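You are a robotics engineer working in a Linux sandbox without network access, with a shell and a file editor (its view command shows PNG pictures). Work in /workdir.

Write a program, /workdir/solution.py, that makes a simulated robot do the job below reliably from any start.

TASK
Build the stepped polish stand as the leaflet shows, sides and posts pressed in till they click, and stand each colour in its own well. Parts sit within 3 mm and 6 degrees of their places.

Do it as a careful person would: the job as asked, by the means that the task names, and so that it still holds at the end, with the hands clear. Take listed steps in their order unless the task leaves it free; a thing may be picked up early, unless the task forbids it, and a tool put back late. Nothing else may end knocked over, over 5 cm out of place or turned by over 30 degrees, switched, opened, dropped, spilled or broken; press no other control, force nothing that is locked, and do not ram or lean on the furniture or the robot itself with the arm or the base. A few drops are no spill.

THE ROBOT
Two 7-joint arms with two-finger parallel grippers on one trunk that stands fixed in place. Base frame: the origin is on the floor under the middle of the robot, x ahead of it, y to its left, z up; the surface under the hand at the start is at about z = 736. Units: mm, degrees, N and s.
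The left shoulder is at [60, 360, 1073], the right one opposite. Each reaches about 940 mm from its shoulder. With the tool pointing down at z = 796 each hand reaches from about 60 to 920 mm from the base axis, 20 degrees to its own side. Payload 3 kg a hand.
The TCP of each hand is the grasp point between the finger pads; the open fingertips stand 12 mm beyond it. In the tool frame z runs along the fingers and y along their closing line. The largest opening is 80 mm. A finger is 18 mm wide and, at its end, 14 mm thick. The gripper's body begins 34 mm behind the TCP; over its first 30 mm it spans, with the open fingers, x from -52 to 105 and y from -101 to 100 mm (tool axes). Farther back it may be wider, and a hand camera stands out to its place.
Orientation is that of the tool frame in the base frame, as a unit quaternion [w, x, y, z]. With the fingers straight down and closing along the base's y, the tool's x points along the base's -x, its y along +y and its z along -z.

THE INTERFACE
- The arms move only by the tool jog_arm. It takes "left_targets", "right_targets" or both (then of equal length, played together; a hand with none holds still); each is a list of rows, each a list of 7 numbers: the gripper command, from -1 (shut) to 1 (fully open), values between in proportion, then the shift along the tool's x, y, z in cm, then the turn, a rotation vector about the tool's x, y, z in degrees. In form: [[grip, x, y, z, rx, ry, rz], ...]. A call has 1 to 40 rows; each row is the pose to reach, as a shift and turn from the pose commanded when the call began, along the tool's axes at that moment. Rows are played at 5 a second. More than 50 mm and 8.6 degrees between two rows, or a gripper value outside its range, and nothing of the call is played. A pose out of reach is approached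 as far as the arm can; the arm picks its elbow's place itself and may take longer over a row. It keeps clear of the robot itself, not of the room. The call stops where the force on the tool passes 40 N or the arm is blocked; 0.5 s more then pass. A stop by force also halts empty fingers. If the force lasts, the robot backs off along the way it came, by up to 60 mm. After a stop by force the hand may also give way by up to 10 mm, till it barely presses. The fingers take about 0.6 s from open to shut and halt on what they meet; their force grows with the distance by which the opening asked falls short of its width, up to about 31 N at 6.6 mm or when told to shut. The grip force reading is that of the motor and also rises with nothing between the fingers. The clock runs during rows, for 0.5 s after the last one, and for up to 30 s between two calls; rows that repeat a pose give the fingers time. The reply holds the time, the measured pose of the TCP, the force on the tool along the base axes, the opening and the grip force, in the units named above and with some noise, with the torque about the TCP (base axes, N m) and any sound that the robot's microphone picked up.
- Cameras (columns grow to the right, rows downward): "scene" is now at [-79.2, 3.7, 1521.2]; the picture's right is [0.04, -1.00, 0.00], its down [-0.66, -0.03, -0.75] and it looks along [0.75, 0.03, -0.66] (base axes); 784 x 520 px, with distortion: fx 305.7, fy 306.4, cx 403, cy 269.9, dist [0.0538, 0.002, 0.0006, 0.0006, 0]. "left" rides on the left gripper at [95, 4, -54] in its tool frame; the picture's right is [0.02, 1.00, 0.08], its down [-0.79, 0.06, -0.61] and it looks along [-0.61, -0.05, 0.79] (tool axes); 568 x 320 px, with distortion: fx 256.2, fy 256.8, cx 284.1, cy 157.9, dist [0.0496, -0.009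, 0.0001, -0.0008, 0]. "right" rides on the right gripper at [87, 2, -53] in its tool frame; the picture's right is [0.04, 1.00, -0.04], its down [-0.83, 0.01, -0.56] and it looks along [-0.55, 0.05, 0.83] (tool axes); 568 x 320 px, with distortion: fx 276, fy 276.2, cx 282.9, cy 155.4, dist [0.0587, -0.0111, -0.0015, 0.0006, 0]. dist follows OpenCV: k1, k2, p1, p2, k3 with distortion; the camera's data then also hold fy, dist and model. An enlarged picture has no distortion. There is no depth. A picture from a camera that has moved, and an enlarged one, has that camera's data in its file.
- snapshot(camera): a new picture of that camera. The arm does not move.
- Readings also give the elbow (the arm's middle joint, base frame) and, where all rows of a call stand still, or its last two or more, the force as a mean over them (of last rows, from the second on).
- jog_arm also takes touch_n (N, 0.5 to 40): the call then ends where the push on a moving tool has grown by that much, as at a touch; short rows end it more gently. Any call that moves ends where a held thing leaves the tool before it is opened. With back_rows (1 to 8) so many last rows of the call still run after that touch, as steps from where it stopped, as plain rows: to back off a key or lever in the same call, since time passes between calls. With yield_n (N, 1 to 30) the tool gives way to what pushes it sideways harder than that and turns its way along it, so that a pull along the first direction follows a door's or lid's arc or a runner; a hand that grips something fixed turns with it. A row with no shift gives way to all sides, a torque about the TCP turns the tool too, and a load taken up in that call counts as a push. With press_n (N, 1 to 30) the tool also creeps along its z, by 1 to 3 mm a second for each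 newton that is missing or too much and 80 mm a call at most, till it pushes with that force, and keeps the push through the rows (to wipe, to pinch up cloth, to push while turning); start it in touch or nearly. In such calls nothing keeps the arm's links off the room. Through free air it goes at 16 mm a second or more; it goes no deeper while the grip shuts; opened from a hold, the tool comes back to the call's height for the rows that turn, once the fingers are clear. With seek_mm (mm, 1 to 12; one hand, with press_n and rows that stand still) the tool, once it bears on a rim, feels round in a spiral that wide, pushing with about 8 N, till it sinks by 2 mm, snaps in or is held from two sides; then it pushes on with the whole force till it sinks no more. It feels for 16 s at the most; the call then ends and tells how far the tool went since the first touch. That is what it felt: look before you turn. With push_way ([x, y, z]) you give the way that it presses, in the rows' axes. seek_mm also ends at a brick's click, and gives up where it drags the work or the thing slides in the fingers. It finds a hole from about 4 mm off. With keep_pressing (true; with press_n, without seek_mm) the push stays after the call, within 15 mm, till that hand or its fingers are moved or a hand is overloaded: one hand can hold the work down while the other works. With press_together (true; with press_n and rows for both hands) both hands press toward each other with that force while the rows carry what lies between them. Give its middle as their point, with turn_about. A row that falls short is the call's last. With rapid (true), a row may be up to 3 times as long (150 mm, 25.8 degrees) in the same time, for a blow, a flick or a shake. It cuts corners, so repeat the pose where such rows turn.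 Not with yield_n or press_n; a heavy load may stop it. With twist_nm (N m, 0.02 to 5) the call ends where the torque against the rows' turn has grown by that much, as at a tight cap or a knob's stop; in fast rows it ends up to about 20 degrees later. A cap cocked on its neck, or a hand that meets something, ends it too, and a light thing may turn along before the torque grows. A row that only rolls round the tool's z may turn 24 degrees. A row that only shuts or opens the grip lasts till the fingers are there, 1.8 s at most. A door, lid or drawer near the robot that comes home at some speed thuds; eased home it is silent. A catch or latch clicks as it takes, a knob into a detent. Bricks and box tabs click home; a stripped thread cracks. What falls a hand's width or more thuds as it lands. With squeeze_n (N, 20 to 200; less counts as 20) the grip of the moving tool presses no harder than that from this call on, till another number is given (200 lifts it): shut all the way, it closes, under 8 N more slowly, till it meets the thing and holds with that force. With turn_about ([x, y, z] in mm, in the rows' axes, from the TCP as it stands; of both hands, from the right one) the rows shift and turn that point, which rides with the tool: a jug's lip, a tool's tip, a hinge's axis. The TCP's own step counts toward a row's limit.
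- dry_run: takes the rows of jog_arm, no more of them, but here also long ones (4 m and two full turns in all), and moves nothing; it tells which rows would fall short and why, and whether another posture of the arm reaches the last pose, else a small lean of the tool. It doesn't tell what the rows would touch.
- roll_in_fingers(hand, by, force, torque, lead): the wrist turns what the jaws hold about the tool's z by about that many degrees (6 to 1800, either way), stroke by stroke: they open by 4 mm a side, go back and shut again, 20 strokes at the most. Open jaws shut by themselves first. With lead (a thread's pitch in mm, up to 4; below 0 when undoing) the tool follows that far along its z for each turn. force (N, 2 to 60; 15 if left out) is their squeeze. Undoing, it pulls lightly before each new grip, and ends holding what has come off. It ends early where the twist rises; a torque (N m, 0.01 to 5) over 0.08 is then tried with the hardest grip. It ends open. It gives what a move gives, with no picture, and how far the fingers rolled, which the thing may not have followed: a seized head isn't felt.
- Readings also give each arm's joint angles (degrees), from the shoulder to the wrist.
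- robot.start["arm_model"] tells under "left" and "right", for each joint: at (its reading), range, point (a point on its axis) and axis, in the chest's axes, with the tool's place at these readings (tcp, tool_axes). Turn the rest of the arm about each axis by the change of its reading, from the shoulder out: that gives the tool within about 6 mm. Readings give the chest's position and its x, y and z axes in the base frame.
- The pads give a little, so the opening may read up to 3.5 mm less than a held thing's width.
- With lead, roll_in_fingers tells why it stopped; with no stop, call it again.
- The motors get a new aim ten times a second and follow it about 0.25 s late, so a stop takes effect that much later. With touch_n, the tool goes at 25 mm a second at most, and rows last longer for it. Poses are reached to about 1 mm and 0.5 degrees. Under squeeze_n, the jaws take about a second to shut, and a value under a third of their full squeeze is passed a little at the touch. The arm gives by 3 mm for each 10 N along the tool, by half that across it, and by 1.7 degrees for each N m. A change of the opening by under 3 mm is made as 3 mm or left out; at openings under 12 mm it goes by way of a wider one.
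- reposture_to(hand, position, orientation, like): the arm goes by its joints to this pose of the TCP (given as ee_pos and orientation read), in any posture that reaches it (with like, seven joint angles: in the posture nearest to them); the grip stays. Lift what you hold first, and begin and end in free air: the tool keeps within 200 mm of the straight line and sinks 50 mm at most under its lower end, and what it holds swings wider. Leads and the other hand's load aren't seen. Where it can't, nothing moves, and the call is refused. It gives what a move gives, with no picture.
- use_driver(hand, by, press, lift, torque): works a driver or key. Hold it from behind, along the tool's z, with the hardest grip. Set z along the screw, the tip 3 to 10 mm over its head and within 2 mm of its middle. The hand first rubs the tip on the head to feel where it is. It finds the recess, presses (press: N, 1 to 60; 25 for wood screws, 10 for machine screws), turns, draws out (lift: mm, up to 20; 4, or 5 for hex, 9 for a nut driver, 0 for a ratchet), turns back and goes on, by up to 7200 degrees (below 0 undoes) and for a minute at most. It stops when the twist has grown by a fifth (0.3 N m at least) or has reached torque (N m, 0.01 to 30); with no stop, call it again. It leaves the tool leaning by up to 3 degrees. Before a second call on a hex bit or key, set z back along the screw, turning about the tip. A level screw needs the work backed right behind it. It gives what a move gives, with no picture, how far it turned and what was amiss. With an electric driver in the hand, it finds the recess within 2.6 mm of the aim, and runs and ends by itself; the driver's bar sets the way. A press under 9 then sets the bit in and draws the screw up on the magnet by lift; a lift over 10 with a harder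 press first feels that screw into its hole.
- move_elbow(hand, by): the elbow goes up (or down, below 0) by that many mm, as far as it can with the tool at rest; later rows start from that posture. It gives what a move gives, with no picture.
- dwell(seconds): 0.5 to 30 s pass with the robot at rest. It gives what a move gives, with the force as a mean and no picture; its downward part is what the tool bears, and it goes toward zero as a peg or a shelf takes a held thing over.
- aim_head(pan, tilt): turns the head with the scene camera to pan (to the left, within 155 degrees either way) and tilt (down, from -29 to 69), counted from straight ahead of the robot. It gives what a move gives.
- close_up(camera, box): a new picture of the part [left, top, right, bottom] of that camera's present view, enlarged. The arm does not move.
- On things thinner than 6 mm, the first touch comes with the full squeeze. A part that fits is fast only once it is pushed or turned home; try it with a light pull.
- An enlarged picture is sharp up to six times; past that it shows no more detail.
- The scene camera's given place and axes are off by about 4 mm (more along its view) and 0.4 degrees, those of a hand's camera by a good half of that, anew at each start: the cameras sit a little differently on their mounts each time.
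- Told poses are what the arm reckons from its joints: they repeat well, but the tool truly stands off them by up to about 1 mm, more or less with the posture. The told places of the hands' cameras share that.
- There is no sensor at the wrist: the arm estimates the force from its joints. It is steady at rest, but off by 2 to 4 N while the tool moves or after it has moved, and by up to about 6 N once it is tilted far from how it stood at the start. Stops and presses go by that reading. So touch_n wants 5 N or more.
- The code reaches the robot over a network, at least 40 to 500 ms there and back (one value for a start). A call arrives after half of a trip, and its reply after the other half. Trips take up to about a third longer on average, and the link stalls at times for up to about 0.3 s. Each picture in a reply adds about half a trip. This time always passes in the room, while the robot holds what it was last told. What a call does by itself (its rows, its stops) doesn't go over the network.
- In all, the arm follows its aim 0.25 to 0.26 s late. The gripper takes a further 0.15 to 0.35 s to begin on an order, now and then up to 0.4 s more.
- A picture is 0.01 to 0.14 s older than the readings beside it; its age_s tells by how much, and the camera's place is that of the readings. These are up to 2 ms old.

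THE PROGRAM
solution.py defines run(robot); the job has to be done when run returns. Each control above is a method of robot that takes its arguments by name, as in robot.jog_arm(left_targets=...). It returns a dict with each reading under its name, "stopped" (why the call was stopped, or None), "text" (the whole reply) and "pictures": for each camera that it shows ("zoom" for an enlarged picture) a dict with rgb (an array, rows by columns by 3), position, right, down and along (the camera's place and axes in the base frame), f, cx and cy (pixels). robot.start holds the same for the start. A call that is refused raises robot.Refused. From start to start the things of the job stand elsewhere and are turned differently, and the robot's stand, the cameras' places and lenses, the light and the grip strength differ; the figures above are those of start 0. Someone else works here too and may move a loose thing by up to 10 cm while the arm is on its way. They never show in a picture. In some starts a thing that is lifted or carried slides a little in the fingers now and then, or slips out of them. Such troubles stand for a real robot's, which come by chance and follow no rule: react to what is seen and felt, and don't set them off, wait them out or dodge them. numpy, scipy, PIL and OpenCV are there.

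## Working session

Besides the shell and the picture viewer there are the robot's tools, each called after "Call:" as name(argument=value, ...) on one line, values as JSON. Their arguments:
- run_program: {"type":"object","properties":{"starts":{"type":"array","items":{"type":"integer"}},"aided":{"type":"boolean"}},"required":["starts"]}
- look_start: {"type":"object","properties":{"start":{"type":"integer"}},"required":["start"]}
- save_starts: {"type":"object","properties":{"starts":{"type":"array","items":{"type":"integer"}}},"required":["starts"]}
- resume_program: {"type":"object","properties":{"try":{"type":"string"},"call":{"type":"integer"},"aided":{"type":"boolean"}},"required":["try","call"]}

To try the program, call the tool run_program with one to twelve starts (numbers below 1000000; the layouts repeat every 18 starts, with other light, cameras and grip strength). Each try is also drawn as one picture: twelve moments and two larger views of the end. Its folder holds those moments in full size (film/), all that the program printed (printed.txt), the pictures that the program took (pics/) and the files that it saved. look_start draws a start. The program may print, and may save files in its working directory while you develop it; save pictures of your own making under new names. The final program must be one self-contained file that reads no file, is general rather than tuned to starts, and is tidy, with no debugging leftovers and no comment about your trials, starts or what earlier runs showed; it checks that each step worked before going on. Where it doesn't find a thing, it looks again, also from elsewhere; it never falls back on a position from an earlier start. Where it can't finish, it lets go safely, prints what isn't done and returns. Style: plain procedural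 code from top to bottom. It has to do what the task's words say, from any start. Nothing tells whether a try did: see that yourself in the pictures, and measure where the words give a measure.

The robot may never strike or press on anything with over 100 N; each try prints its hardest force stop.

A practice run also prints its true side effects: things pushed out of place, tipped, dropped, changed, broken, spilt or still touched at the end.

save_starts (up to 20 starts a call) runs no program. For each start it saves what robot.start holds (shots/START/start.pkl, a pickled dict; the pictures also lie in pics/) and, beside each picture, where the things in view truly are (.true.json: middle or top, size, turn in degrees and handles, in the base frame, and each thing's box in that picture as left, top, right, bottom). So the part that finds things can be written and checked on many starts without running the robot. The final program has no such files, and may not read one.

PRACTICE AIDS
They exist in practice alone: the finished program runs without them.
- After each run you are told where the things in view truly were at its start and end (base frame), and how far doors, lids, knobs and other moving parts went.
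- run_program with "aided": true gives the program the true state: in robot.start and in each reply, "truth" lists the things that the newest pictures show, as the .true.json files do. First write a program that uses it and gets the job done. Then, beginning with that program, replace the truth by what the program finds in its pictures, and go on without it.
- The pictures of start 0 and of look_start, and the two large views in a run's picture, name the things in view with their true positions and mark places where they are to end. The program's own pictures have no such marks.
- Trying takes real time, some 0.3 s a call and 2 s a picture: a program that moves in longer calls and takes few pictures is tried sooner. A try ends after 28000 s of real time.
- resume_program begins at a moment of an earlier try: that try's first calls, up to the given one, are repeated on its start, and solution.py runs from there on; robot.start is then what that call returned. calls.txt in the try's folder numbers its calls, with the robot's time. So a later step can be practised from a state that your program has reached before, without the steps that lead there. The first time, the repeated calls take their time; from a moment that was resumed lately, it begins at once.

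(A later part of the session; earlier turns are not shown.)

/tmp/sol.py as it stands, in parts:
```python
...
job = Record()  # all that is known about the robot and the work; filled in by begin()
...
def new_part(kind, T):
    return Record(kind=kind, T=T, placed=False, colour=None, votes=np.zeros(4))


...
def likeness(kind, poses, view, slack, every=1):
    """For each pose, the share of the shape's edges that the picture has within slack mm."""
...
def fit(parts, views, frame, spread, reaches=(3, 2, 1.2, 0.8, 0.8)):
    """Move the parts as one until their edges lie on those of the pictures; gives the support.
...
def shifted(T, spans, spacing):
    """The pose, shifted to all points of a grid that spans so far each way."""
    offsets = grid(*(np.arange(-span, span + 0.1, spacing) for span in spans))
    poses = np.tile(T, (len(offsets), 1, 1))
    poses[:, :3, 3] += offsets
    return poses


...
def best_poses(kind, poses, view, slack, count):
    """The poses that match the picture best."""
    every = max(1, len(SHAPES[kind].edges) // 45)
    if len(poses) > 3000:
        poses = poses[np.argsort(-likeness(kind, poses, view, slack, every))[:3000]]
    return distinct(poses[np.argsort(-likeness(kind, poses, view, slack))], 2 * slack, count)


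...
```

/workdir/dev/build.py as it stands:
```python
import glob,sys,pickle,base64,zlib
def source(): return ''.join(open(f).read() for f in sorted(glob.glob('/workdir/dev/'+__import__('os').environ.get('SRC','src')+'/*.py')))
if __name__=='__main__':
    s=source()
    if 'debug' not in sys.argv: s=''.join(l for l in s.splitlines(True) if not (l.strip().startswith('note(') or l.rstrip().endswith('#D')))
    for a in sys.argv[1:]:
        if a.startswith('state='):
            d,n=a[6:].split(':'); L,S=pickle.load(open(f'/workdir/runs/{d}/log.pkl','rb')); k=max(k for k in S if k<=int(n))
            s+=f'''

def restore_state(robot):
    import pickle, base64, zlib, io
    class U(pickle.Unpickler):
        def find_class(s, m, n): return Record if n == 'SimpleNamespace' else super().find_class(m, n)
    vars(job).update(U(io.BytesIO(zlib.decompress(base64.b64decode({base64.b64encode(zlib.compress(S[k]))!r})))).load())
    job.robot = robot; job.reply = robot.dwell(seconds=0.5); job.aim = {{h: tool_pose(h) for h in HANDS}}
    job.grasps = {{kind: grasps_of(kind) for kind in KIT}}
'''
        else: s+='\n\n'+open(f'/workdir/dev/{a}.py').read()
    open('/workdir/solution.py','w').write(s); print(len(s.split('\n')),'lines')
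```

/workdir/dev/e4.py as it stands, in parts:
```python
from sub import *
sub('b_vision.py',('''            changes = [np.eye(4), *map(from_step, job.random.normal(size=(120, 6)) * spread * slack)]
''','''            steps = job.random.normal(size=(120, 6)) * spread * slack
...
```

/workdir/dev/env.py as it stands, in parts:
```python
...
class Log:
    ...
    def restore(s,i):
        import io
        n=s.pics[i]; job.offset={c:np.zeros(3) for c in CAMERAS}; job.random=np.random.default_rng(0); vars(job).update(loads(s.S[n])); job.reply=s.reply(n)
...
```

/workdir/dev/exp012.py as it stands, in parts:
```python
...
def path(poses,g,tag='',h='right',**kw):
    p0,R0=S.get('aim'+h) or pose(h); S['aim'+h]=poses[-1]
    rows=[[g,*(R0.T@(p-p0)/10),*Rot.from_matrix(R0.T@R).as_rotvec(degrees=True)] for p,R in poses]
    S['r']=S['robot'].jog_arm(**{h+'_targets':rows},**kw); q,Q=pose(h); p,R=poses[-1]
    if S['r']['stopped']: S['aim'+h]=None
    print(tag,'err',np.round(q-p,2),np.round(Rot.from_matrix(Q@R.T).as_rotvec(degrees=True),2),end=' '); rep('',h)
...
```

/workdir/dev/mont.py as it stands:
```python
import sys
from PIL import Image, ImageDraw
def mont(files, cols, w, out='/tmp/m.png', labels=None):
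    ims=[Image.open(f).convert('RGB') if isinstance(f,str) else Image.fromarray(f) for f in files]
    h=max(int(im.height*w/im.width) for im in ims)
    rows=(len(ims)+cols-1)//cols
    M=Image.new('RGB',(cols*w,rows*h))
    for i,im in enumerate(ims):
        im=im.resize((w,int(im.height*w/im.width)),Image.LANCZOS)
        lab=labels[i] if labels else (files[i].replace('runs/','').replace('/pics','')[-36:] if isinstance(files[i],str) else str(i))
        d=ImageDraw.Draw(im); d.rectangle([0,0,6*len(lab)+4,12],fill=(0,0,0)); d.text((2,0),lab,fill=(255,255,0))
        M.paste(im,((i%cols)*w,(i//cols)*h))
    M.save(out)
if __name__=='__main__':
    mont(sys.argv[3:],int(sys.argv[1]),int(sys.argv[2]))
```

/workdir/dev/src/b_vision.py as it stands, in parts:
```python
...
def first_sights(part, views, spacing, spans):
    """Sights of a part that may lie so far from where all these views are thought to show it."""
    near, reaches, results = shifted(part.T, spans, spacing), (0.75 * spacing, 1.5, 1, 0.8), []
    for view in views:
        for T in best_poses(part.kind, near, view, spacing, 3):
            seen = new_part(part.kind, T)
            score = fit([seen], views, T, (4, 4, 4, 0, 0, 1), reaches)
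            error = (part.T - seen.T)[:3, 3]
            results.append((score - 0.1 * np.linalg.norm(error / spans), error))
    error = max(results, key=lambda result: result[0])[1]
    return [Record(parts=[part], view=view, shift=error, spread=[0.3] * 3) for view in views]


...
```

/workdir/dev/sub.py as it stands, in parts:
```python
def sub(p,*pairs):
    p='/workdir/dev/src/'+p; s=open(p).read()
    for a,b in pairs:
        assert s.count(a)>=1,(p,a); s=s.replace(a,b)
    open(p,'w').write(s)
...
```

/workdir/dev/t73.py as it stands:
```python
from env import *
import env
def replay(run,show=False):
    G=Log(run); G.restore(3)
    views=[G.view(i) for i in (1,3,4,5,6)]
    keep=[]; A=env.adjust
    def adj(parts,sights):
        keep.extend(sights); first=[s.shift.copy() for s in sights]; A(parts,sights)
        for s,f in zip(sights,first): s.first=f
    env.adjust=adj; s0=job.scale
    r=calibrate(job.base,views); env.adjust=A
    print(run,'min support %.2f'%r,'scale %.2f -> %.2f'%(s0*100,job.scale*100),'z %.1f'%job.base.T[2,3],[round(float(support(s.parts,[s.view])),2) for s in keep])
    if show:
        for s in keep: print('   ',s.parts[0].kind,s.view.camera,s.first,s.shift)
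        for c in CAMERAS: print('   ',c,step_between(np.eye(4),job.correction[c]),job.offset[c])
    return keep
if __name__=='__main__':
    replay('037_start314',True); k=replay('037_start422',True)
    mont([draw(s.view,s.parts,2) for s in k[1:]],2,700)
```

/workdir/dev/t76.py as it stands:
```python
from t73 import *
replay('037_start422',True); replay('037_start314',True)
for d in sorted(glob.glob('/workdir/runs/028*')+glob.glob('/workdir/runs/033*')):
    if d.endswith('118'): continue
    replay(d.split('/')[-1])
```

```bash
cd /workdir/dev && export OMP_NUM_THREADS=1 && cat > t80.py <<'E'
from env import *
for run in ('037_start314','037_start422','033_start209'):
  G=Log(run); G.restore(3); part=job.base
  for i in (1,3,4,5,6):
    view=G.view(i)
    near=shifted(part.T,(75,75,30),5)
    for T in best_poses('base',near,view,5,3):
        q=new_part('base',T); l=likeness('base',T[None],view,5)
        s=fit([q],[view],q.T,(4,4,4,0,0,1),(3.75,1.5,1,.8))
        q2=new_part('base',T); s2=fit([q2],[view],T,(4,4,4,0,0,1),(5,3.75,2.5,1.5,1,.8))
        print(run,i,(part.T-T)[:3,3],l,(part.T-q.T)[:3,3],round(s,2),(part.T-q2.T)[:3,3],round(s2,2))
E
python3 t80.py
```

```text
037_start314 1 [0. 0. 0.] [0.99] [ 1.87  0.94 -1.61] 0.84 [ 1.96  0.99 -1.66] 0.84
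037_start314 1 [ 20.  10. -20.] [0.93] [ 5.3   2.69 -4.63] 0.96 [ 3.79  1.92 -3.24] 0.86
037_start314 1 [-10.  -5.  15.] [0.88] [-6.14 -4.16  9.86] 0.6 [ 1.91  1.02 -1.21] 0.84
037_start314 3 [10. 10.  5.] [0.96] [10.29 11.48  6.04] 0.99 [10.29 11.49  6.05] 0.99
037_start314 3 [15. 10. 20.] [0.74] [14.03  8.75 20.72] 0.69 [13.85  8.62 20.77] 0.69
037_start314 3 [ 10.   5. -10.] [0.73] [11.44  6.62 -7.56] 0.69 [11.49  6.65 -7.56] 0.69
037_start314 4 [10. 10.  5.] [0.92] [8.08 8.64 5.55] 0.94 [8.05 8.62 5.57] 0.93
037_start314 4 [25. 20. -5.] [0.78] [24.12 20.4  -6.06] 0.64 [23.44 20.01 -6.03] 0.65
037_start314 4 [-5.  5. 15.] [0.74] [3.66 7.9  8.44] 0.56 [7.27 8.27 6.13] 0.92
037_start314 5 [10. 15.  0.] [0.71] [10.02 13.85  3.16] 0.78 [ 7.46 12.32  3.15] 0.98
037_start314 5 [10. 15. 20.] [0.65] [ 9.21 15.48 17.48] 0.71 [ 9.19 15.49 17.42] 0.7
037_start314 5 [  5.  10. -15.] [0.62] [  5.61   9.47 -10.86] 0.85 [  5.6    9.46 -10.84] 0.84
037_start314 6 [5. 5. 5.] [0.95] [9.47 7.28 2.75] 0.99 [9.46 7.28 2.76] 0.99
037_start314 6 [20. 15.  0.] [0.87] [20.26 13.8   2.57] 0.73 [20.47 13.92  2.73] 0.74
037_start314 6 [-15.   0.  20.] [0.79] [-15.27  -0.12  19.7 ] 0.56 [-15.1   -0.1   19.54] 0.55
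037_start422 1 [0. 0. 0.] [1.] [-2.78 -1.33  2.67] 0.99 [-2.78 -1.34  2.67] 0.99
037_start422 1 [-20. -10.  20.] [0.92] [-9.77 -5.87 10.37] 0.72 [-3.56 -1.73  3.45] 0.99
037_start422 1 [ 20.  10. -20.] [0.88] [ 5.36  2.03 -4.61] 0.71 [-2.01 -0.95  1.93] 0.97
037_start422 3 [-10.  -5.  10.] [0.95] [-11.37  -4.    10.56] 0.99 [-11.37  -4.    10.56] 0.99
037_start422 3 [-10.  -5.  25.] [0.76] [-10.67  -6.21  19.15] 0.61 [-10.76  -6.01  18.29] 0.69
037_start422 3 [-10. -10.  -5.] [0.71] [-8.6  -7.84 -3.05] 0.65 [-8.51 -7.78 -3.05] 0.63
037_start422 4 [-20. -10.   5.] [0.94] [-20.33  -8.7    6.31] 0.95 [-20.34  -8.7    6.32] 0.95
037_start422 4 [-5.  0. -5.] [0.83] [-6.05  1.52 -5.13] 0.72 [-6.11  1.5  -5.09] 0.72
037_start422 4 [-35. -15.  15.] [0.81] [-28.07 -11.17  10.36] 0.56 [-21.78  -9.49   7.03] 0.92
037_start422 5 [-15.  -5.   0.] [0.83] [-16.59  -4.24  -1.56] 0.96 [-16.58  -4.24  -1.57] 0.96
037_start422 5 [-15.  -5. -15.] [0.64] [-13.09  -3.52 -15.11] 0.62 [-12.95  -3.43 -15.13] 0.64
037_start422 5 [-15. -15.  15.] [0.64] [-15.67 -13.18  12.99] 0.64 [-15.71 -12.82  12.44] 0.65
037_start422 6 [-10.  -5.   0.] [0.95] [-9.66 -5.39 -0.55] 0.97 [-9.65 -5.39 -0.56] 0.97
037_start422 6 [  5.   5. -10.] [0.84] [  4.32   7.69 -11.4 ] 0.73 [  4.56   8.05 -11.7 ] 0.72
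037_start422 6 [-25. -15.   5.] [0.8] [-21.17 -12.35  -0.11] 0.72 [-22.05 -12.87  -0.16] 0.7
033_start209 1 [0. 0. 0.] [1.] [ 1.13  0.24 -1.04] 0.99 [ 1.13  0.24 -1.04] 0.99
033_start209 1 [ 20.   5. -15.] [0.9] [12.77  3.72 -8.57] 0.44 [ 1.75  0.37 -1.58] 0.99
033_start209 1 [-15.  -5.  15.] [0.88] [-6.08 -2.24  5.78] 0.69 [ 0.63  0.13 -0.59] 0.99
033_start209 3 [-10.  -5.  -5.] [0.95] [-9.   -5.17 -3.04] 0.98 [-9.   -5.17 -3.03] 0.98
033_start209 3 [-10.  -5.  10.] [0.73] [-9.07 -6.78  6.46] 0.68 [-9.02 -6.82  6.18] 0.68
033_start209 3 [-10.  -5. -20.] [0.67] [ -9.44  -2.56 -16.46] 0.66 [ -9.39  -2.49 -16.35] 0.66
033_start209 4 [ 0.  0. -5.] [0.91] [-2.13 -1.86 -1.7 ] 0.96 [-2.14 -1.87 -1.68] 0.96
033_start209 4 [-15.  -5.   0.] [0.82] [-11.34  -4.15  -1.45] 0.74 [-10.85  -4.04  -1.51] 0.77
033_start209 4 [ 15.   5. -10.] [0.81] [ 16.85   6.74 -13.32] 0.69 [ 16.61   6.68 -13.31] 0.69
033_start209 5 [-5.  0. -5.] [0.89] [-7.63 -1.63 -3.42] 0.96 [-7.63 -1.64 -3.42] 0.96
033_start209 5 [-10.   0.  10.] [0.75] [-9.2   0.03  9.69] 0.71 [-9.16  0.02  9.6 ] 0.71
033_start209 5 [-10.   0.  25.] [0.66] [-10.77   0.65  20.48] 0.5 [-10.84   0.98  19.84] 0.47
033_start209 6 [-5.  0. -5.] [0.92] [-4.95 -1.97 -4.09] 0.94 [-4.96 -1.98 -4.09] 0.94
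033_start209 6 [-20.  -5.   0.] [0.84] [-13.28  -4.01  -3.63] 0.77 [-12.68  -3.86  -3.68] 0.79
033_start209 6 [ 10.   0. -15.] [0.81] [  4.26  -3.19 -12.12] 0.57 [  7.22  -3.76 -14.74] 0.72
```

```bash
cd /workdir/dev && export OMP_NUM_THREADS=1 && cat > /tmp/e.py <<'E'
import sys; sys.path.insert(0,'/workdir/dev')
from sub import *
sub('b_vision.py',('''    near, reaches, results = shifted(part.T, spans, spacing), (0.75 * spacing, 1.5, 1, 0.8), []
''','''    near, results = shifted(part.T, spans, spacing), []
'''),('''(4, 4, 4, 0, 0, 1), reaches)
            error''','''(4, 4, 4, 0, 0, 1), np.geomspace(1.2 * spacing, 0.8, 8))
            error'''))
E
python3 /tmp/e.py; time python3 t76.py | grep -v "^    "
```

```text
037_start422 min support 0.94 scale 92.00 -> 92.90 z 742.6 [0.99, 0.99, 0.94, 0.96, 0.96, 0.9, 0.9, 0.94, 0.93]
037_start314 min support 0.93 scale 93.50 -> 92.75 z 743.5 [0.99, 0.99, 0.93, 0.98, 0.99, 0.93, 0.9, 0.92, 0.9]
028_start109 min support 0.94 scale 96.50 -> 96.88 z 752.3 [0.99, 0.99, 0.97, 0.99, 0.94, 0.94, 0.91, 0.94, 0.92]
028_start111 min support 0.94 scale 99.50 -> 99.89 z 752.3 [0.99, 0.99, 0.96, 0.99, 0.94, 0.93, 0.9, 0.93, 0.9]
028_start114 min support 0.90 scale 95.00 -> 96.45 z 739.8 [0.99, 0.99, 0.9, 0.99, 0.96, 0.94, 0.94, 0.95, 0.92]
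028_start115 min support 0.95 scale 98.00 -> 96.32 z 749.2 [0.99, 0.99, 0.95, 0.99, 0.97, 0.94, 0.91, 0.93, 0.9]
028_start116 min support 0.85 scale 93.50 -> 92.75 z 743.8 [0.99, 0.99, 0.92, 0.85, 0.94, 0.91, 0.91, 0.91, 0.87]
028_start120 min support 0.91 scale 96.50 -> 93.99 z 755.0 [0.99, 0.98, 0.96, 0.99, 0.91, 0.92, 0.94, 0.95, 0.92]
028_start124 min support 0.92 scale 99.50 -> 98.34 z 746.4 [0.99, 0.99, 0.92, 0.99, 0.95, 0.91, 0.9, 0.94, 0.94]
033_start198 min support 0.93 scale 92.00 -> 93.16 z 742.4 [0.99, 0.99, 0.98, 0.97, 0.93, 0.91, 0.93, 0.94, 0.95]
033_start200 min support 0.95 scale 96.50 -> 94.89 z 750.7 [0.99, 0.99, 0.98, 0.99, 0.95, 0.85, 0.93, 0.95, 0.92]
033_start202 min support 0.92 scale 95.00 -> 94.31 z 746.0 [0.99, 0.99, 0.92, 0.99, 0.95, 0.92, 0.92, 0.93, 0.91]
033_start203 min support 0.94 scale 96.50 -> 97.64 z 747.8 [0.99, 0.99, 0.96, 0.99, 0.94, 0.92, 0.91, 0.92, 0.91]
033_start204 min support 0.93 scale 95.00 -> 96.67 z 739.8 [0.99, 0.99, 0.94, 0.99, 0.93, 0.94, 0.94, 0.95, 0.91]
033_start206 min support 0.91 scale 93.50 -> 93.03 z 742.6 [0.99, 0.99, 0.91, 0.94, 0.97, 0.91, 0.91, 0.92, 0.85]
033_start207 min support 0.94 scale 98.00 -> 95.87 z 754.1 [0.99, 0.99, 0.94, 0.99, 0.96, 0.92, 0.93, 0.93, 0.94]
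033_start209 min support 0.95 scale 98.00 -> 98.71 z 743.9 [0.99, 0.98, 0.95, 0.97, 0.96, 0.95, 0.94, 0.93, 0.93]
033_start211 min support 0.92 scale 96.50 -> 96.53 z 747.2 [0.99, 0.99, 0.92, 0.99, 0.93, 0.91, 0.91, 0.91, 0.88]
033_start212 min support 0.93 scale 93.50 -> 94.95 z 745.6 [0.99, 0.99, 0.93, 0.99, 0.98, 0.9, 0.93, 0.93, 0.9]
033_start213 min support 0.94 scale 96.50 -> 97.34 z 738.4 [0.99, 0.99, 0.96, 0.99, 0.94, 0.93, 0.95, 0.95, 0.89]
033_start215 min support 0.92 scale 98.00 -> 97.92 z 747.3 [0.99, 0.99, 0.96, 0.98, 0.92, 0.95, 0.95, 0.92, 0.94]
real	1m20.605s
user	1m19.098s
sys	0m1.114s
```

```bash
cd /workdir/dev && cat src/f_work.py
```

```text
# ---------------------------------------------------------------- moving a part

PROBES = 20
PROBE_SPACING = {'side': (0.35, 0.4), 'post': (0.8, 0.35), 'sign': (0, 0.9), 'ledge': (0.9, 0.7),
                 'bottle': (1, 0.7)}  # along the finger pads, and along their closing line


def steer(hand, goal, point, **options):
    """Go slowly to a pose, and correct by the readings until a point that rides along is there."""
    move(hand, goal, 5, **options)
    for _ in range(3):
        off = point - apply(tool_pose(hand) @ inverse(goal), point)
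        note('steer', off)
        if max(abs(off) * (1, 1, 0.4)) < 0.3:
            break
        move(hand, shift(np.maximum(0.75 * off, (-9, -9, -1))) @ job.aim[hand], **options)


def lower(hand, by, pace):
    """Lower the hand's aim by so much; gives how far the hand stays behind."""
    height = tool_pose(hand)[2, 3]
    move(hand, shift(-by * Z) @ job.aim[hand], pace)
    note('lower', by, 'lag', tool_pose(hand)[2, 3] - height + by, job.reply[hand + '_force'], [l for l in job.reply['text'].split('\n') if 'heard' in l])
    return tool_pose(hand)[2, 3] - height + by


def grip(part, grasp, goal):
    """Go the last way to a grasp, and close the fingers on the part."""
    hand = grasp.hand
    steer(hand, goal, goal[:3, 3], touch_n=9)
    if grasp.pinch and not job.held:  # feel for what the part lies on
        lower(hand, -0.3 - lower(hand, 5, 1), 3)
    set_fingers(hand, 0)
    slack = step_between(goal, tool_pose(hand)) * (1, 0, 1, 0, 1, 0)  # the jaws centre the rest
    note('gap', finger_gap(hand), grasp.width, 'slack', slack, job.reply[hand + '_force'])
    if abs(finger_gap(hand) - grasp.width) > 3:
        raise Setback('the fingers did not close on the ' + part.kind)
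    hold = grasp.T @ from_step(slack)
    job.held = Record(**dict(vars(grasp), part=part, T=hold, gripped=hold))


def take_hold(plan):
    part, hand = plan.part, plan.grasp.hand
    expected, hold = part.T, plan.take.spin @ plan.grasp.T
    job.tried.append(expected @ hold)
    travel(hand, plan.way_in @ expected @ hold, plan.take.opening)
    if wrist_turned_over(hand):
        raise Setback('the %s wrist has turned over' % hand)
    view = snapshot(hand)
    for other in loose():
        if other is not part and apart(other.T, expected)[0] < 170 and is_gone(other, [view]):
            raise Setback('a %s is no longer where it was' % other.kind)
    score = refit([part], [view], 0.3)
    note('pick look', score, step_between(expected, part.T))
    if score < 0.55 or apart(expected, part.T)[0] > 6:
        if not part.placed:
            job.parts.remove(part)
        raise Setback('the %s does not lie as expected' % part.kind)
    if (part.kind == 'post' or not upright(part)) and turn_aright(part, [view]):
        raise Setback('the %s lies the other way round' % part.kind)
    job.way_back = hand, plan.way_in @ part.T @ hold, plan.take.opening
    move(hand, plan.way_in @ part.T @ hold)
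    grip(part, plan.grasp, part.T @ hold)
    job.tried.pop()


def slip_guesses(views):
    """Likely poses for the held part if it has slid or turned between the fingers."""
    held, tool = job.held, tool_pose(job.held.hand)
    down = tool[2, :3] * (-1, 0, -1)
    slides = shifted(shift(10 * down), (16, 0, 16), 2)
    turns = np.array([turn(Y, angle) for angle in range(-90, 91, 2)])
    poses = (tool @ slides[:, None] @ turns @ inverse(held.gripped)).reshape(-1, 4, 4)
    for samples, keep in ((20, 1500), (60, 300)):
        poses = poses[np.argsort(-agreement(held.part.kind, poses, views, 2.5, samples))[:keep]]
    plain = [tool @ shift(by * down) @ turn(Y, angle) @ inverse(held.gripped)
             for by in range(0, 28, 3) for angle in (-5, 0, 5)]
    return [held.part.T] + plain + distinct(poses, 4, 8)


def held_merit(views):
    """How credible the held part's pose is, by the pictures and by how far it has gone astray."""
    part, tool = job.held.part, tool_pose(job.held.hand)
    known, (x, y, z) = part.T, (part.T @ job.held.gripped - tool)[:3, 3]
    merit = -0.7 * (np.hypot(x, y) + max(z, 0)) - 0.3 * apart(known @ job.held.gripped, tool)[1]
    for view, error in zip(views, (0.35, 1)):  # what each camera itself may be off by
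        fit([part], [view], tool, [error] * 3 + [0.2] * 3, (0.5 + 2 * error, 0.5 + error, 0.8))
        hits, shown = edges_confirmed([part], [view], tool[:3, 1])
        part.T, merit = known, merit + hits - 0.5 * shown
    return merit


def look_in_hand():
    """See how the held part lies in the fingers, from the hand and from the head.

    Gives the hand's view, and the distance and the angle by which the part has slipped.
    """
    held, part, tool = job.held, job.held.part, tool_pose(job.held.hand)
    views = [snapshot(held.hand), close_up(job.wide, points_of(part.kind, part.T))]
    guesses, before = slip_guesses(views), held.T
    part.T = tool @ inverse(held.gripped)
    fit([part], views[:1], tool, (0.5, 0.3, 0.5, 0.15, 0.5, 0.15), (2, 1.2, 0.8, 0.8))
    results = [(held_merit(views) + 7, part.T)]
    note('in hand', *[x for v in views for h, s in [edges_confirmed([part], [v], tool[:3, 1])] for x in (h / (s + 0.1), s)])
    for part.T in guesses:
        fit([part], views, tool, (2, 0.3, 2, 0.15, 2, 0.15))
        results.append((held_merit(views), part.T))
    part.T = max(results, key=lambda result: result[0])[1]
    note('   slip', np.array([results[0][0], max(r[0] for r in results[1:])]), step_between(tool, part.T @ held.gripped), 'foot', step_between(tool @ inverse(held.gripped), part.T)[:3])
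    held.T = inverse(part.T) @ tool
    return (views[0], *apart(before, held.T))


def look_at_stand(view):
    """Bring the stand's pose up to date, as this hand sees it, and the calibration with it."""
    known = job.base.T
    score = refit(stand(), [view], 0.3)
    if score < 0.45:
        raise Setback('the stand is no longer where it was')
    moved = step_between(known, job.base.T)
    carry_along(stand(), known @ from_step(moved * (abs(moved) > (1.2, 1.2, 9, 9, 9, 0.35))))
    job.doubt[:6, :6] += np.diag(np.square([0.3, 0.3, 0, 0, 0, 0.06]) + moved ** 2 / 2)
    sight = Record(parts=stand(), view=view, shift=np.zeros(3), spread=[0.01, 0.01, 0.2])
    adjust(stand(), [sight])
    note('stand', score, moved[[0, 1, 2, 5]], step_between(job.mat, job.base.T)[[0, 1, 2, 5]], job.offset[view.camera], job.scale * 100)


def settle(by):
    """Lower the held part by about so much, until it rests on something."""
    hand, lag = job.held.hand, 0
    for _ in range(int(by / 3.5) + 8):
        lag = max(lag, 0) + lower(hand, 3.5, 1.8)
        if lag > 1.8:
            lower(hand, 0.6 - lag, 3)
            return
    raise Setback('the %s finds nothing to rest on' % job.held.part.kind)


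def goes_in(hand, tool, foot):
    """Try the held part in its place, from a pose that has its foot just over the rim.

    A side is tipped so that its front corner goes in first, well inside the groove. That corner
    is drawn to the groove's end before the side is levelled.
    """
    part, entry = job.held.part, tool
    if part.kind == 'side':
        corner = foot @ shift(-70.3 * job.scale, 0, 0)
        entry = corner @ shift(3, 0, 0) @ turn(Y, -2.5) @ inverse(corner) @ tool
        foot = corner
    steer(hand, entry, foot[:3, 3], touch_n=9)
    lag = lower(hand, 5.5, 1)
    if lag < 1.5 and part.kind == 'side':
        overdrawn = shift(-1.7 * foot[:3, 0])
        level = job.aim[hand] @ inverse(entry) @ tool
        move(hand, overdrawn @ shift(-3 * foot[:3, 0]) @ job.aim[hand], 1.5)
        note('slid', job.reply[hand + '_force'], step_between(foot, part.T))
        play(hand, between(job.aim[hand], overdrawn @ level, 1, 0.5) + [level])
        lag = tool_pose(hand)[2, 3] - tool[2, 3] + 5.5
        note('level', lag, job.reply[hand + '_force'], step_between(foot, part.T))
    return lag < 1.5 and lag + lower(hand, 3.5, 1.5) < 2.5


def thread_in(target):
    """Feel the held part past the rim of its place with light touches, and take it to the seat."""
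    hand, kind, seated = job.held.hand, job.held.part.kind, target @ job.held.T
    depth, axes = DEPTH[kind] * job.scale, np.c_[np.cross(seated[:3, 1], Z), seated[:3, 1]]
    move(hand, shift(max(depth + 6, (job.aim[hand] - seated)[2, 3] - 6) * Z) @ seated, 6, touch_n=9)
    for k in range(PROBES):
        spiral = turn(Z, 137.5 * k)[:2, 0] * PROBE_SPACING[kind] * k ** 0.5
        above = shift(axes @ spiral + (depth + 2) * Z)
        if goes_in(hand, above @ seated, above @ target):
            note('IN', kind, k, step_between(target, job.held.part.T))
            settle(depth - 7)
            if kind in CLICKS or (job.held.part.T - target)[2, 3] < 2.8:
                return
        lower(hand, (job.aim[hand] - seated)[2, 3] - depth - 14, 4)
    raise Setback('the %s does not go in' % kind)


def press_home():
    """Press harder by stages, giving way sideways, until the part clicks; then ease off."""
    hand = job.held.hand
    seated, at_rest = job.aim[hand], np.array(job.reply[hand + '_force'])
    for by in (5, 4, 3, 3, 3, 3, 2, 2, 2):
        force = job.reply[hand + '_force'] - at_rest
        if job.clicked or force[2] > 31:
            break
        move(hand, shift(0.15 * force[0], 0.15 * force[1], -by) @ job.aim[hand], 2)
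        note('press', job.reply[hand + '_force'] - at_rest, job.clicked)
    move(hand, seated, 4)
    if not job.clicked:
        raise Setback('the %s did not click' % job.held.part.kind)


def let_go(plan):
    hand = plan.grasp.hand
    job.held, job.way_back = None, (hand, plan.way_out @ job.aim[hand], plan.put.opening)
    back_off()


def put_in_seat(plan, view):
    """Take the held part into its seat. If it won't go, it is to be set down and gripped anew."""
    held, slot = job.held, plan.slot
    look_at_stand(view)
    if slot.on:
        fit([slot.on.part], [view], slot.on.part.T, (0.3, 0.3, 0, 0, 0, 0.2), (1.2, 0.8))
    job.clicked = held.seats = False
    try:
        thread_in(seat_of(slot) @ plan.put.spin)
        if slot.kind in CLICKS:
            press_home()
    except Setback:
        note('MISFIT', __import__('sys').exc_info()[1])
        back_off()
        job.disturbed = True
        return
    held.part.T = seat_of(slot)
    let_go(plan)
    check_seat(held.part, slot, snapshot(held.hand))


def place(plan):
    held, target = job.held, plan.target @ plan.put.spin
    travel(held.hand, hover_over(held.part.kind, plan.target, target @ held.T))
    view, _, angle = look_in_hand()
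    if angle > (3 if plan.slot else 8):  # the planned way no longer suits the hold
        note('TURNED', angle)
        held.seats, job.disturbed = False, True
        return
    job.way_back = held.hand, job.aim[held.hand], plan.put.opening
    if plan.slot:
        put_in_seat(plan, view)
    else:
        height = max(6, (job.aim[held.hand] - target @ held.T)[2, 3] - 10)
        move(held.hand, shift(height * Z) @ target @ held.T, 6)
        settle(height)
        held.part.T = target
        let_go(plan)


def check_seat(part, slot, view):
    part.placed, slot.part, slot.filled_at = True, part, job.reply['time_s']
    look_at_stand(view)
    seated = is_seated(slot, view)
    part.T = seat_of(slot)
    if not seated:
        raise Setback('the %s does not look seated' % slot.name)


def hand_over(plan):
    part, giver, heir = plan.part, job.held, plan.heir
    travel(giver.hand, plan.target @ giver.T)
    if max(look_in_hand()[1:]) > 4:  # the planned way no longer suits the hold
        note('TURNED')
        return
    ready, opening = part.T @ heir.T @ WITHDRAWN, heir.opening + 4
    travel(heir.hand, ready, opening)
    job.way_back = heir.hand, ready, opening
    move(heir.hand, part.T @ heir.T @ shift(0, 0, -50))
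    views = [snapshot(hand) for hand in HANDS]
    before = part.T  #D
    score = fit([part], views, part.T @ giver.T, (1, 1, 1, 1, 1, 1))
    note('meet look', score, step_between(before @ heir.T, part.T @ heir.T))
    if score < 0.45:
        raise Setback('the %s is not held as expected' % part.kind)
    giver.T = inverse(part.T) @ tool_pose(giver.hand)
    grip(part, heir, part.T @ heir.T)
    job.way_back = giver.hand, job.aim[giver.hand] @ WITHDRAWN, plan.put.opening
    back_off()
    park(giver.hand)


def back_off():
    """Draw a hand that is among the parts back into the clear."""
    if job.way_back:
        (hand, goal, opening), job.way_back = job.way_back, None
        if not job.held or job.held.hand != hand:
            set_fingers(hand, opening)
        move(hand, goal, 6)


def transfer(plan):
    g = plan.grasp  #D
    note('PLAN', plan.slot.name if plan.slot else ('pass ' if plan.heir else 'stage ') + plan.part.kind, g.hand, 'cost', plan.cost, 'at', g.T[:3, 3], 'tilt', np.degrees(np.arcsin(np.clip(g.T[2, 0], -1, 1))), 'w', g.width, plan.heir and plan.heir.T[:3, 3])
    if not job.held:
        take_hold(plan)
        move(plan.grasp.hand, shift(LIFT * Z) @ job.aim[plan.grasp.hand], 5)
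        job.way_back = None
    if plan.heir:
        hand_over(plan)
    else:
        place(plan)


# ---------------------------------------------------------------- the job

PATIENCE = 20  # transfers and setbacks in a row that may fill no place


def raise_hands():
    back_off()
    for hand in HANDS:
        if wrist_turned_over(hand):
            right_wrist(hand)
        rise = job.floor + 250 - job.aim[hand][2, 3]
        if job.grasps and rise > 10:
            travel(hand, drawn_in(hand, shift(rise * Z) @ job.aim[hand], 60))


def take_stock():
    """Survey the table, and slide the sign along in its forks until it is seen in the middle."""
    (slot,) = job.steps[2]
    for allowed in (1.5, 1.8, 2.1, 2.4):
        survey()
        off = step_between(slot.part.T, seat_of(slot))[1] if slot.part and not job.held else 0
        if abs(off) < allowed:
            return
        plan = choose(direct(slot.part, slot, obstacles(slot.part)))
        note('SLIDE', off, plan and plan.cost)
        if plan:
            take_hold(plan)
            goal = shift(off * job.base.T[:3, 1]) @ tool_pose(plan.grasp.hand)
            steer(plan.grasp.hand, goal, goal[:3, 3])
            let_go(plan)
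    raise Setback('the sign is not in the middle')


def have_patience():
    """Count one more attempt; False once too many have gone by without progress."""
    job.attempts.append(len(empty(job.slots)))
    return job.attempts.count(job.attempts[-1]) < PATIENCE


def build():
    """Take stock and go on from there, until a last look shows every part in its place."""
    raise_hands()
    if job.grasps is None:
        get_bearings()
        note('scale', job.scale * 100)
    take_stock()
    while empty(job.slots):
        if any(slot.on and slot.colour is None for slot in job.slots):
            look_at_leaflet()
        plan = next_transfer()
        if not have_patience():
            raise Setback('the work does not get on')
        transfer(plan)
        if plan.part.placed:
            job.tried = []
        job.disturbed |= (plan.grasp.pinch or plan.slot in job.steps[2] or not empty(job.slots)
                          or plan.part.kind == 'bottle' and plan.part.colour is None)
        if job.disturbed and not job.held:
            take_stock()
        elif winding(plan.grasp.hand) > 100 and not job.held:
            park(plan.grasp.hand)
    park_both()


def give_up():
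    """Set down what is held and take the hands away, as far as that can be done."""
    def set_down():
        plan = job.held and (choose(set_downs(job.held.part)) or choose(lay_downs(job.held.part)))
        if plan:
            transfer(plan)

    for action in (raise_hands, set_down, raise_hands, park_both):
        try:
            action()
        except (Setback, job.robot.Refused) as setback:
            print('While letting go:', setback)


def run(robot):
    begin(robot)
    while have_patience():
        try:
            build()
            return
        except (Setback, robot.Refused) as setback:
            note('SETBACK', setback)
            print('Setback:', setback)
    give_up()
    for slot in empty(job.slots):
        print('Not done: the ' + slot.name)
```

```bash
cd /workdir/dev
cd ../runs; for s in 416 419 425 427 428 431; do echo == $s; cat 036_start$s/printed.txt | grep -v '^\s*$' | head -20; done; head -c 1500 036_start419/calls.txt; ls 036_start419 036_start419/pics | head -30
```

```text
== 416
Setback: the ledge is not in the fingers
Setback: the ledge is not in the fingers
== 419
Setback: the ledge is not in the fingers
Setback: the ledge is not in the fingers
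Setback: the bottle is not in the fingers
== 425
Setback: the ledge is not in the fingers
Setback: the ledge is not in the fingers
Setback: the bottle is not in the fingers
== 427
Setback: the post is not in the fingers
Setback: the ledge is not in the fingers
Setback: stopped in row 9 (left hand): the force on the tool changed by as much as was asked; the commanded pose now lies on the row's line, as far along as the tool got
Setback: the bottle is not in the fingers
== 428
Setback: the ledge is not in the fingers
== 431
Setback: the ledge is not in the fingers
1 3.8 s jog_arm
2 5.8 s jog_arm
3 5.8 s snapshot
4 6.7 s close_up
5 8.2 s close_up
6 16.2 s jog_arm
7 16.3 s snapshot
8 23.4 s jog_arm
9 23.4 s snapshot
10 27.3 s jog_arm
11 33.3 s jog_arm
12 33.4 s snapshot
13 40.3 s jog_arm
14 40.4 s snapshot
15 47.3 s jog_arm
16 47.4 s close_up
17 47.5 s close_up
18 47.7 s close_up
19 51.6 s jog_arm
20 51.7 s snapshot
21 55.3 s jog_arm
22 55.4 s snapshot
23 61.5 s jog_arm
24 64.6 s jog_arm
25 64.7 s snapshot
26 68.4 s jog_arm
27 68.5 s snapshot
28 104.3 s jog_arm
29 104.4 s close_up
30 109.2 s dry_run
31 113.0 s jog_arm
32 113.1 s snapshot
33 114.5 s jog_arm
34 116.7 s jog_arm
35 117.5 s jog_arm
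36 118.3 s jog_arm
37 119.5 s jog_arm
38 121.2 s jog_arm
39 130.2 s jog_arm
40 131.8 s jog_arm
41 131.8 s snapshot
42 132.0 s close_up
43 137.1 s jog_arm
44 138.5 s jog_arm
45 140.3 s jog_arm
46 141.6 s jog_arm
47 143.4 s jog_arm
48 144.6 s jog_arm
49 145.6 s jog_arm
50 146.6 s jog_arm
51 147.6 s jog_arm
52 148.7 s jog_arm
53 149.9 s jog_arm
54 151.1 s jog_arm
55 152.3 s jog_arm
56 154.3 s jog_arm
57 154.4 s snapshot
58 155.3 s dry_run
59 164.0 s jog_arm
60 164.8 s jog_arm
61 164.8 s snapshot
62 166.0 s jog_arm
63 168.2 s jog_arm
64 169.0 s jog_arm
65 169.8 s jog_arm
66 170.5 s jog_arm
67 171.7 s jog_arm
68 173.5 s jog_arm
69 182.2 s jog_arm
70 183.8 s jog_arm
71 183.9 s snapshot
72 184.1 s close_up
73 188.8 s jog_arm
74 190.2 s jog_arm
75 192.0 s jog_arm
76 193.4 s jog_arm
77 195.4 s jog_arm
78 196.6 s jog_arm
79 197.5 s jog_arm
80 198.5 s jog_arm036_start419:
calls.txt
film
film.png
pics
printed.txt
solution.py

036_start419/pics:
000_left.json
000_left.png
000_right.json
000_right.png
000_scene.json
000_scene.png
004_scene.json
004_scene.png
005_zoom.json
005_zoom.png
006_zoom.json
006_zoom.png
009_left.json
009_left.png
012_left.json
012_left.png
016_right.json
016_right.png
019_right.json
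019_right.png
022_zoom.json
```

```bash
cd /workdir/dev && cat src/c_motion.py
```

```text
# ---------------------------------------------------------------- the arms: reach and room

SHOULDER = {'left': np.array([60.0, 360, 1073]), 'right': np.array([60.0, -360, 1073])}
OWN_SIDE = {'left': 1, 'right': -1}
OTHER = {'left': 'right', 'right': 'left'}
DOWN = turn(Y, 180)
AMPLE = 25  # more room than this is not looked for
SAG = 24  # room kept under a carried part, should it slide in the fingers


class Setback(Exception):
    """A step did not go as planned; it may be tried again."""


def wrist_of(hand, T):
    """Where the last link ends, and where the wrist is when it points at the shoulder."""
    link = T[:3, 3] - 207 * T[:3, 2]
    inward = SHOULDER[hand] - link
    return link, link + 88 * unit(inward - (inward @ T[:3, 2]) * T[:3, 2])


def spare_reach(hand, T):
    return 719 - np.linalg.norm(wrist_of(hand, T)[1] - SHOULDER[hand])


def drawn_in(hand, T, by=0.0):
    """The pose, brought nearer to the shoulder by so much, and further if out of reach."""
    inward = (SHOULDER[hand] - T[:3, 3]) * (1, 1, 0)
    T = shift(np.clip(np.linalg.norm(inward) - 430, 0, by) * unit(inward)) @ T
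    return shift(1.1 * max(0, 3 - spare_reach(hand, T)) * unit(inward)) @ T


def attitude(hand, T):
    """The tool's lean from upright, as a rotation vector, and its roll against the arm."""
    lean = unit(np.array([T[1, 2], -T[0, 2], 0])) * np.degrees(np.arccos(np.clip(-T[2, 2], -1, 1)))
    yaw = bearing(-(turn(-lean) @ T)[:3, 0])
    middle = -45 * OWN_SIDE[hand]  # of the last joint's range
    return lean, wrapped(yaw - bearing(T[:3, 3] - SHOULDER[hand]) - middle)


def from_attitude(hand, position, lean, roll):
    yaw = roll + bearing(position - SHOULDER[hand]) - 45 * OWN_SIDE[hand]
    return shift(position) @ turn(lean) @ turn(Z, yaw) @ DOWN


def wrist_joints(hand, T):
    """The wrist's downward bend, and the last joint's turn from its middle, with the elbow up."""
    reach = wrist_of(hand, T)[1] - SHOULDER[hand]
    length, level = np.linalg.norm(reach), unit(np.cross(Z, reach))
    droop = np.degrees(np.arccos(min(1, (length ** 2 + 393 ** 2 - 327 ** 2) / (786 * length)))) + 12
    bend = np.degrees(np.arcsin(apply(turn(level, droop + 90), reach) @ T[:3, 2] / length))
    forearm = apply(turn(level, droop * min(1, 1.2 - max(0, reach @ T[:3, 2] / length))), reach)
    return bend, wrapped(bearing(-forearm @ T[:3, :3]) + 45 * OWN_SIDE[hand])


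def strain(hand, T):
    """How near the arm is to the ends of its range at that pose; inf if beyond them."""
    spare = spare_reach(hand, T)
    if spare < 3:
        return np.inf
    bend, roll = wrist_joints(hand, T)
    if bend < -14 or abs(roll) > 158:
        return np.inf
    return (3 * np.exp(-spare / 20) + (max(0, abs(roll) - 110) / 30) ** 2
            + (max(0, 18 - bend) / 18) ** 2 + max(0, 3 - bend) / 3)


def pitched(hand, T, by):
    """The pose with the wrist bent further down by so much."""
    level = unit(np.cross(Z, T[:3, 3] - SHOULDER[hand]))
    return shift(T[:3, 3]) @ turn(level, by) @ shift(-T[:3, 3]) @ T


def obstacles(*left_out):
    """Points on all known parts but those given."""
    clouds = [points_of(part.kind, part.T) for part in job.parts if part not in left_out]
    return np.vstack([np.zeros((1, 3))] + clouds)


def headroom(boxes, T):
    """How high the lowest corner of boxes at that pose is over the table."""
    return T[2, 3] + (boxes * T[2, :3]).min(1).sum(1).min() - job.floor


def room_for(boxes, T, cloud):
    """The distance from boxes at that pose to the cloud's points and to the table."""
    local = (cloud - T[:3, 3]) @ T[:3, :3]
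    near = ((local > boxes[:, 0].min(0) - AMPLE) & (local < boxes[:, 1].max(0) + AMPLE)).all(1)
    return min(AMPLE, gap_to(boxes, local[near]), headroom(boxes, T))


def load_room(load, T, cloud):
    """The room round a load, which is a kind of part and its pose in the tool."""
    return room_for(boxes_of(load[0]), T @ load[1], cloud)


def clearance(hand, T, opening, cloud, load=None):
    """The room round the hand, the wrist and the load."""
    boxes = hand_boxes(hand, opening)
    boxes[BODY] += [[-3], [3]]
    link, wrist = wrist_of(hand, T)
    sideways, forearm = np.cross(T[:3, 2], unit(wrist - link)), unit(SHOULDER[hand] - wrist)
    balls = np.array([link, link - 50 * T[:3, 2]] + [wrist + a * sideways + b * forearm
                                                     for a in (-65, 0, 65) for b in (0, 90)])
    squares = (cloud * cloud).sum(1) - 2 * balls @ cloud.T + (balls * balls).sum(1)[:, None]
    room = min(room_for(boxes, T, cloud), headroom(boxes[BODY], T) - 6,
               min(np.sqrt(abs(squares.min())), balls[:, 2].min() - job.floor) - 62)
    return min(room, load_room(load, T, cloud)) if load else room


def between(A, B, distance, angle):
    """Poses on the straight way from A to B, at most so far apart; A itself is left out."""
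    step = step_between(A, B)
    length, bend = apart(A, B)
    count = int(np.ceil(max(length / distance, bend / angle, 0.1)))
    return [A @ from_step(step * k / count) for k in range(1, count + 1)]


def swing(hand, A, B):
    """Poses from A to B that roll the way that the last joint allows, and keep the wrist bent."""
    (lean0, roll0), (lean1, roll1) = attitude(hand, A), attitude(hand, B)
    shares = np.linspace(0, 1, int(max(abs(roll1 - roll0) / 45, apart(A, B)[0] / 120)) + 3)[1:-1]
    poses = [from_attitude(hand, A[:3, 3] + k * (B[:3, 3] - A[:3, 3]), lean0 + k * (lean1 - lean0),
                           roll0 + k * (roll1 - roll0)) for k in shares]
    most = apart(A, B)[0] / 8
    return [pitched(hand, T, np.clip(10 - wrist_joints(hand, T)[0], 0, most)) for T in poses] + [B]


def room_near(ends, T):
    """The most room that can be asked at a pose, given the places and the room at a way's ends."""
    return min(room + 0.06 * max(0, np.linalg.norm(T[:3, 3] - at) - 60) for at, room in ends)


def route(hand, A, B, opening, cloud, load=None):
    """A clear way from A to B, up, in, across, out and down, as a list of legs; or None."""
    ends = [(T[:3, 3], clearance(hand, T, opening, cloud, load) - 1.5) for T in (A, B)]
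    low, high = sorted((A[2, 3], B[2, 3]))
    options = itertools.product((0, 35, 70, high - low, 110, 150, 200, 260), *[(0, 70, 160)] * 2)
    best_rise = max(70, high - low) if load else 0
    options = sorted(options, key=lambda o: 2 * abs(o[0] - best_rise) + o[1] + o[2])
    demands = [(22, SAG), (14, SAG), (7, SAG)] + [(7, 0)] * bool(load)
    for (wanted, sag), (rise, back_a, back_b) in itertools.product(demands, options):
        a, b = (shift(0, 0, max(0, low + rise - T[2, 3])) @ T for T in (A, B))
        inner_a, inner_b = drawn_in(hand, a, back_a), drawn_in(hand, b, back_b)
        legs = [[drawn_in(hand, a)], [inner_a], swing(hand, inner_a, inner_b),
                [drawn_in(hand, b)], [B]]
        corners = [A] + [T for leg in legs for T in leg]
        poses = (T for P, Q in zip(corners, corners[1:]) for T in between(P, Q, 12, 5))
        if all(clearance(hand, T, opening, cloud, load) >= min(wanted, room_near(ends, T))
               and not (load and load_room(load, shift(-sag * Z) @ T, cloud) < 0)
               and spare_reach(hand, T) > 2 for T in poses):
            return [leg for before, leg in zip([[A]] + legs, legs)
                    if len(leg) > 1 or apart(before[-1], leg[0])[0] > 0.01]
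    return None


# ---------------------------------------------------------------- the arms: moving

def rows_for(hand, poses, opening):
    """The rows that lead through the poses; their turns go on counting past a half turn."""
    rows, before = [], np.zeros(6)
    for T in poses:
        step = step_between(job.aim[hand], T)
        if np.linalg.norm(step[3:] - before[3:]) > 180:
            step[3:] -= 360 * unit(step[3:])
        rows.append([min(opening / 40 - 1, 1), *(step[:3] / 10).tolist(), *step[3:].tolist()])
        before = step
    return rows


def in_reach(hand, poses):
    try:
        reply = job.robot.dry_run(**{hand + '_targets': rows_for(hand, poses, job.opening[hand])})
    except job.robot.Refused:
        return False
    return 'fall short' not in reply['text']


def feel_grip():
    """Make sure that a held part is still between the fingers, and bring its pose up to date."""
    held = job.held
    if held and abs(finger_gap(held.hand) - held.width) > 3:
        note('LOST', finger_gap(held.hand), held.width)
        job.held = None
        job.parts.remove(held.part)
        raise Setback('the %s is not in the fingers' % held.part.kind)
    if held:
        held.part.T = tool_pose(held.hand) @ inverse(held.T)


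def play(hand, poses, opening=None, **options):
    """Run the hand through poses that lie a row apart."""
    if opening is not None:
        job.opening[hand] = float(opening)
    for first in range(0, len(poses), 40):
        batch = poses[first:first + 40]
        rows = rows_for(hand, batch, job.opening[hand])
        job.reply = job.robot.jog_arm(**{hand + '_targets': rows}, **options)
        for l in job.reply['text'].split('\n'):  #D
            if 'heard' in l and 'snap' not in l: note('HEARD', l)  #D
        job.clicked |= 'snap' in job.reply['text']
        cut_short = job.reply['stopped'] or 'out of reach' in job.reply['text']
        job.aim[hand] = tool_pose(hand) if cut_short else batch[-1]
        feel_grip()
        if cut_short:
            raise Setback(job.reply['stopped'] or 'the %s arm fell short' % hand)


def move(hand, goal, pace=12, **options):
    """Go straight to a pose, by so many mm a row."""
    play(hand, between(job.aim[hand], goal, pace, min(pace * 2, 8)), **options)


def set_fingers(hand, opening):
    play(hand, [job.aim[hand]], opening)


def follow(hand, legs, opening=None):
    poses = [job.aim[hand]]
    for leg in legs:
        for T in leg:
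            poses += between(poses[-1], T, 32, 8)
        poses.append(poses[-1])  # a pause, so that the corner is not cut
    play(hand, poses[1:], opening)
    distance, angle = apart(job.aim[hand], tool_pose(hand))
    if distance > 2 or angle > 1:
        job.aim[hand] = tool_pose(hand)
    if distance > 6 or angle > 3:
        raise Setback('the %s hand did not arrive' % hand)


def travel(hand, goal, opening=None):
    """Take the hand, with what it holds, to a pose in free air."""
    held = job.held if job.held and job.held.hand == hand else None
    width = finger_gap(hand) if opening is None else opening
    legs = route(hand, job.aim[hand], goal, width, obstacles(held and held.part),
                 held and (held.part.kind, inverse(held.T)))
    if legs is None:
        raise Setback('there is no clear way for the %s hand' % hand)
    follow(hand, legs, opening)


def winding(hand):
    """How far the arm is twisted about itself."""
    return max(map(abs, job.reply[hand + '_joint angles'][0:5:2]))


def wrist_turned_over(hand):
    _, _, _, _, twist, bend, _ = job.reply[hand + '_joint angles']
    return abs(twist) > 80 and bend < -10


def unwind(hand, goal):
    """Go to a pose by the joints, in the arm's easiest posture."""
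    x, y, z, w = Rotation.from_matrix(goal[:3, :3]).as_quat().tolist()
    job.reply = job.robot.reposture_to(hand=hand, position=goal[:3, 3].tolist(),
                                       orientation=[w, x, y, z], like=[0, 0, 0, 130, 0, 55, 0])
    note('REPOSTURE', job.reply[hand + '_joint angles'])
    job.aim[hand] = tool_pose(hand)
    feel_grip()


def right_wrist(hand):
    """Lift a hand as if from the shoulder, which spares its wrist, and turn the wrist back."""
    rise = max(0, SHOULDER[hand][2] - job.aim[hand][2, 3])
    raised = pitched(hand, shift(rise * Z) @ job.aim[hand], -5 - rise / 10)
    move(hand, raised, touch_n=15)
    unwind(hand, drawn_in(hand, pitched(hand, raised, 25 - wrist_joints(hand, raised)[0]), 30))


def park(hand):
    """Take the hand out of the other one's way and the head camera's view, and unwind the arm."""
    outward = shift(SHOULDER[hand]) @ turn(Z, job.pan + 10 * OWN_SIDE[hand])
    goal = outward @ shift(490, 0, -10) @ DOWN
    if apart(job.aim[hand], goal)[0] < 8 and winding(hand) < 100:
        return
    raised = drawn_in(hand, shift((goal - job.aim[hand])[2, 3] * Z) @ job.aim[hand], 100)
    wound_up = winding(hand) > 100
    try:
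        travel(hand, raised if wound_up else goal)
    except Setback:  # a twisted arm may fall a little short
        if winding(hand) < 100 or job.reply['stopped'] or job.aim[hand][2, 3] < goal[2, 3] - 70:
            raise
    if wound_up or winding(hand) > 55:
        unwind(hand, goal)


def park_both():
    for hand in sorted(HANDS, key=lambda hand: job.aim[hand][2, 3]):
        park(hand)


def viewpoint(hand, point, roll, height):
    """A pose, that high over a point, from which the hand's camera looks at it."""
    outward = unit((point - SHOULDER[hand]) * (1, 1, 0))
    T = from_attitude(hand, point + height * Z, 18 * np.cross(outward, Z), roll)
    camera = T @ job.mount[hand]
    aimed_at = camera[:3, 3] + camera[:3, 2] * (point[2] - camera[2, 3]) / camera[2, 2]
    T = drawn_in(hand, drawn_in(hand, shift(point - aimed_at) @ T), 15)
    cramped = max(0, 370 - (T[:3, 3] - SHOULDER[hand]) @ outward)
    return shift(cramped * outward) @ T
```

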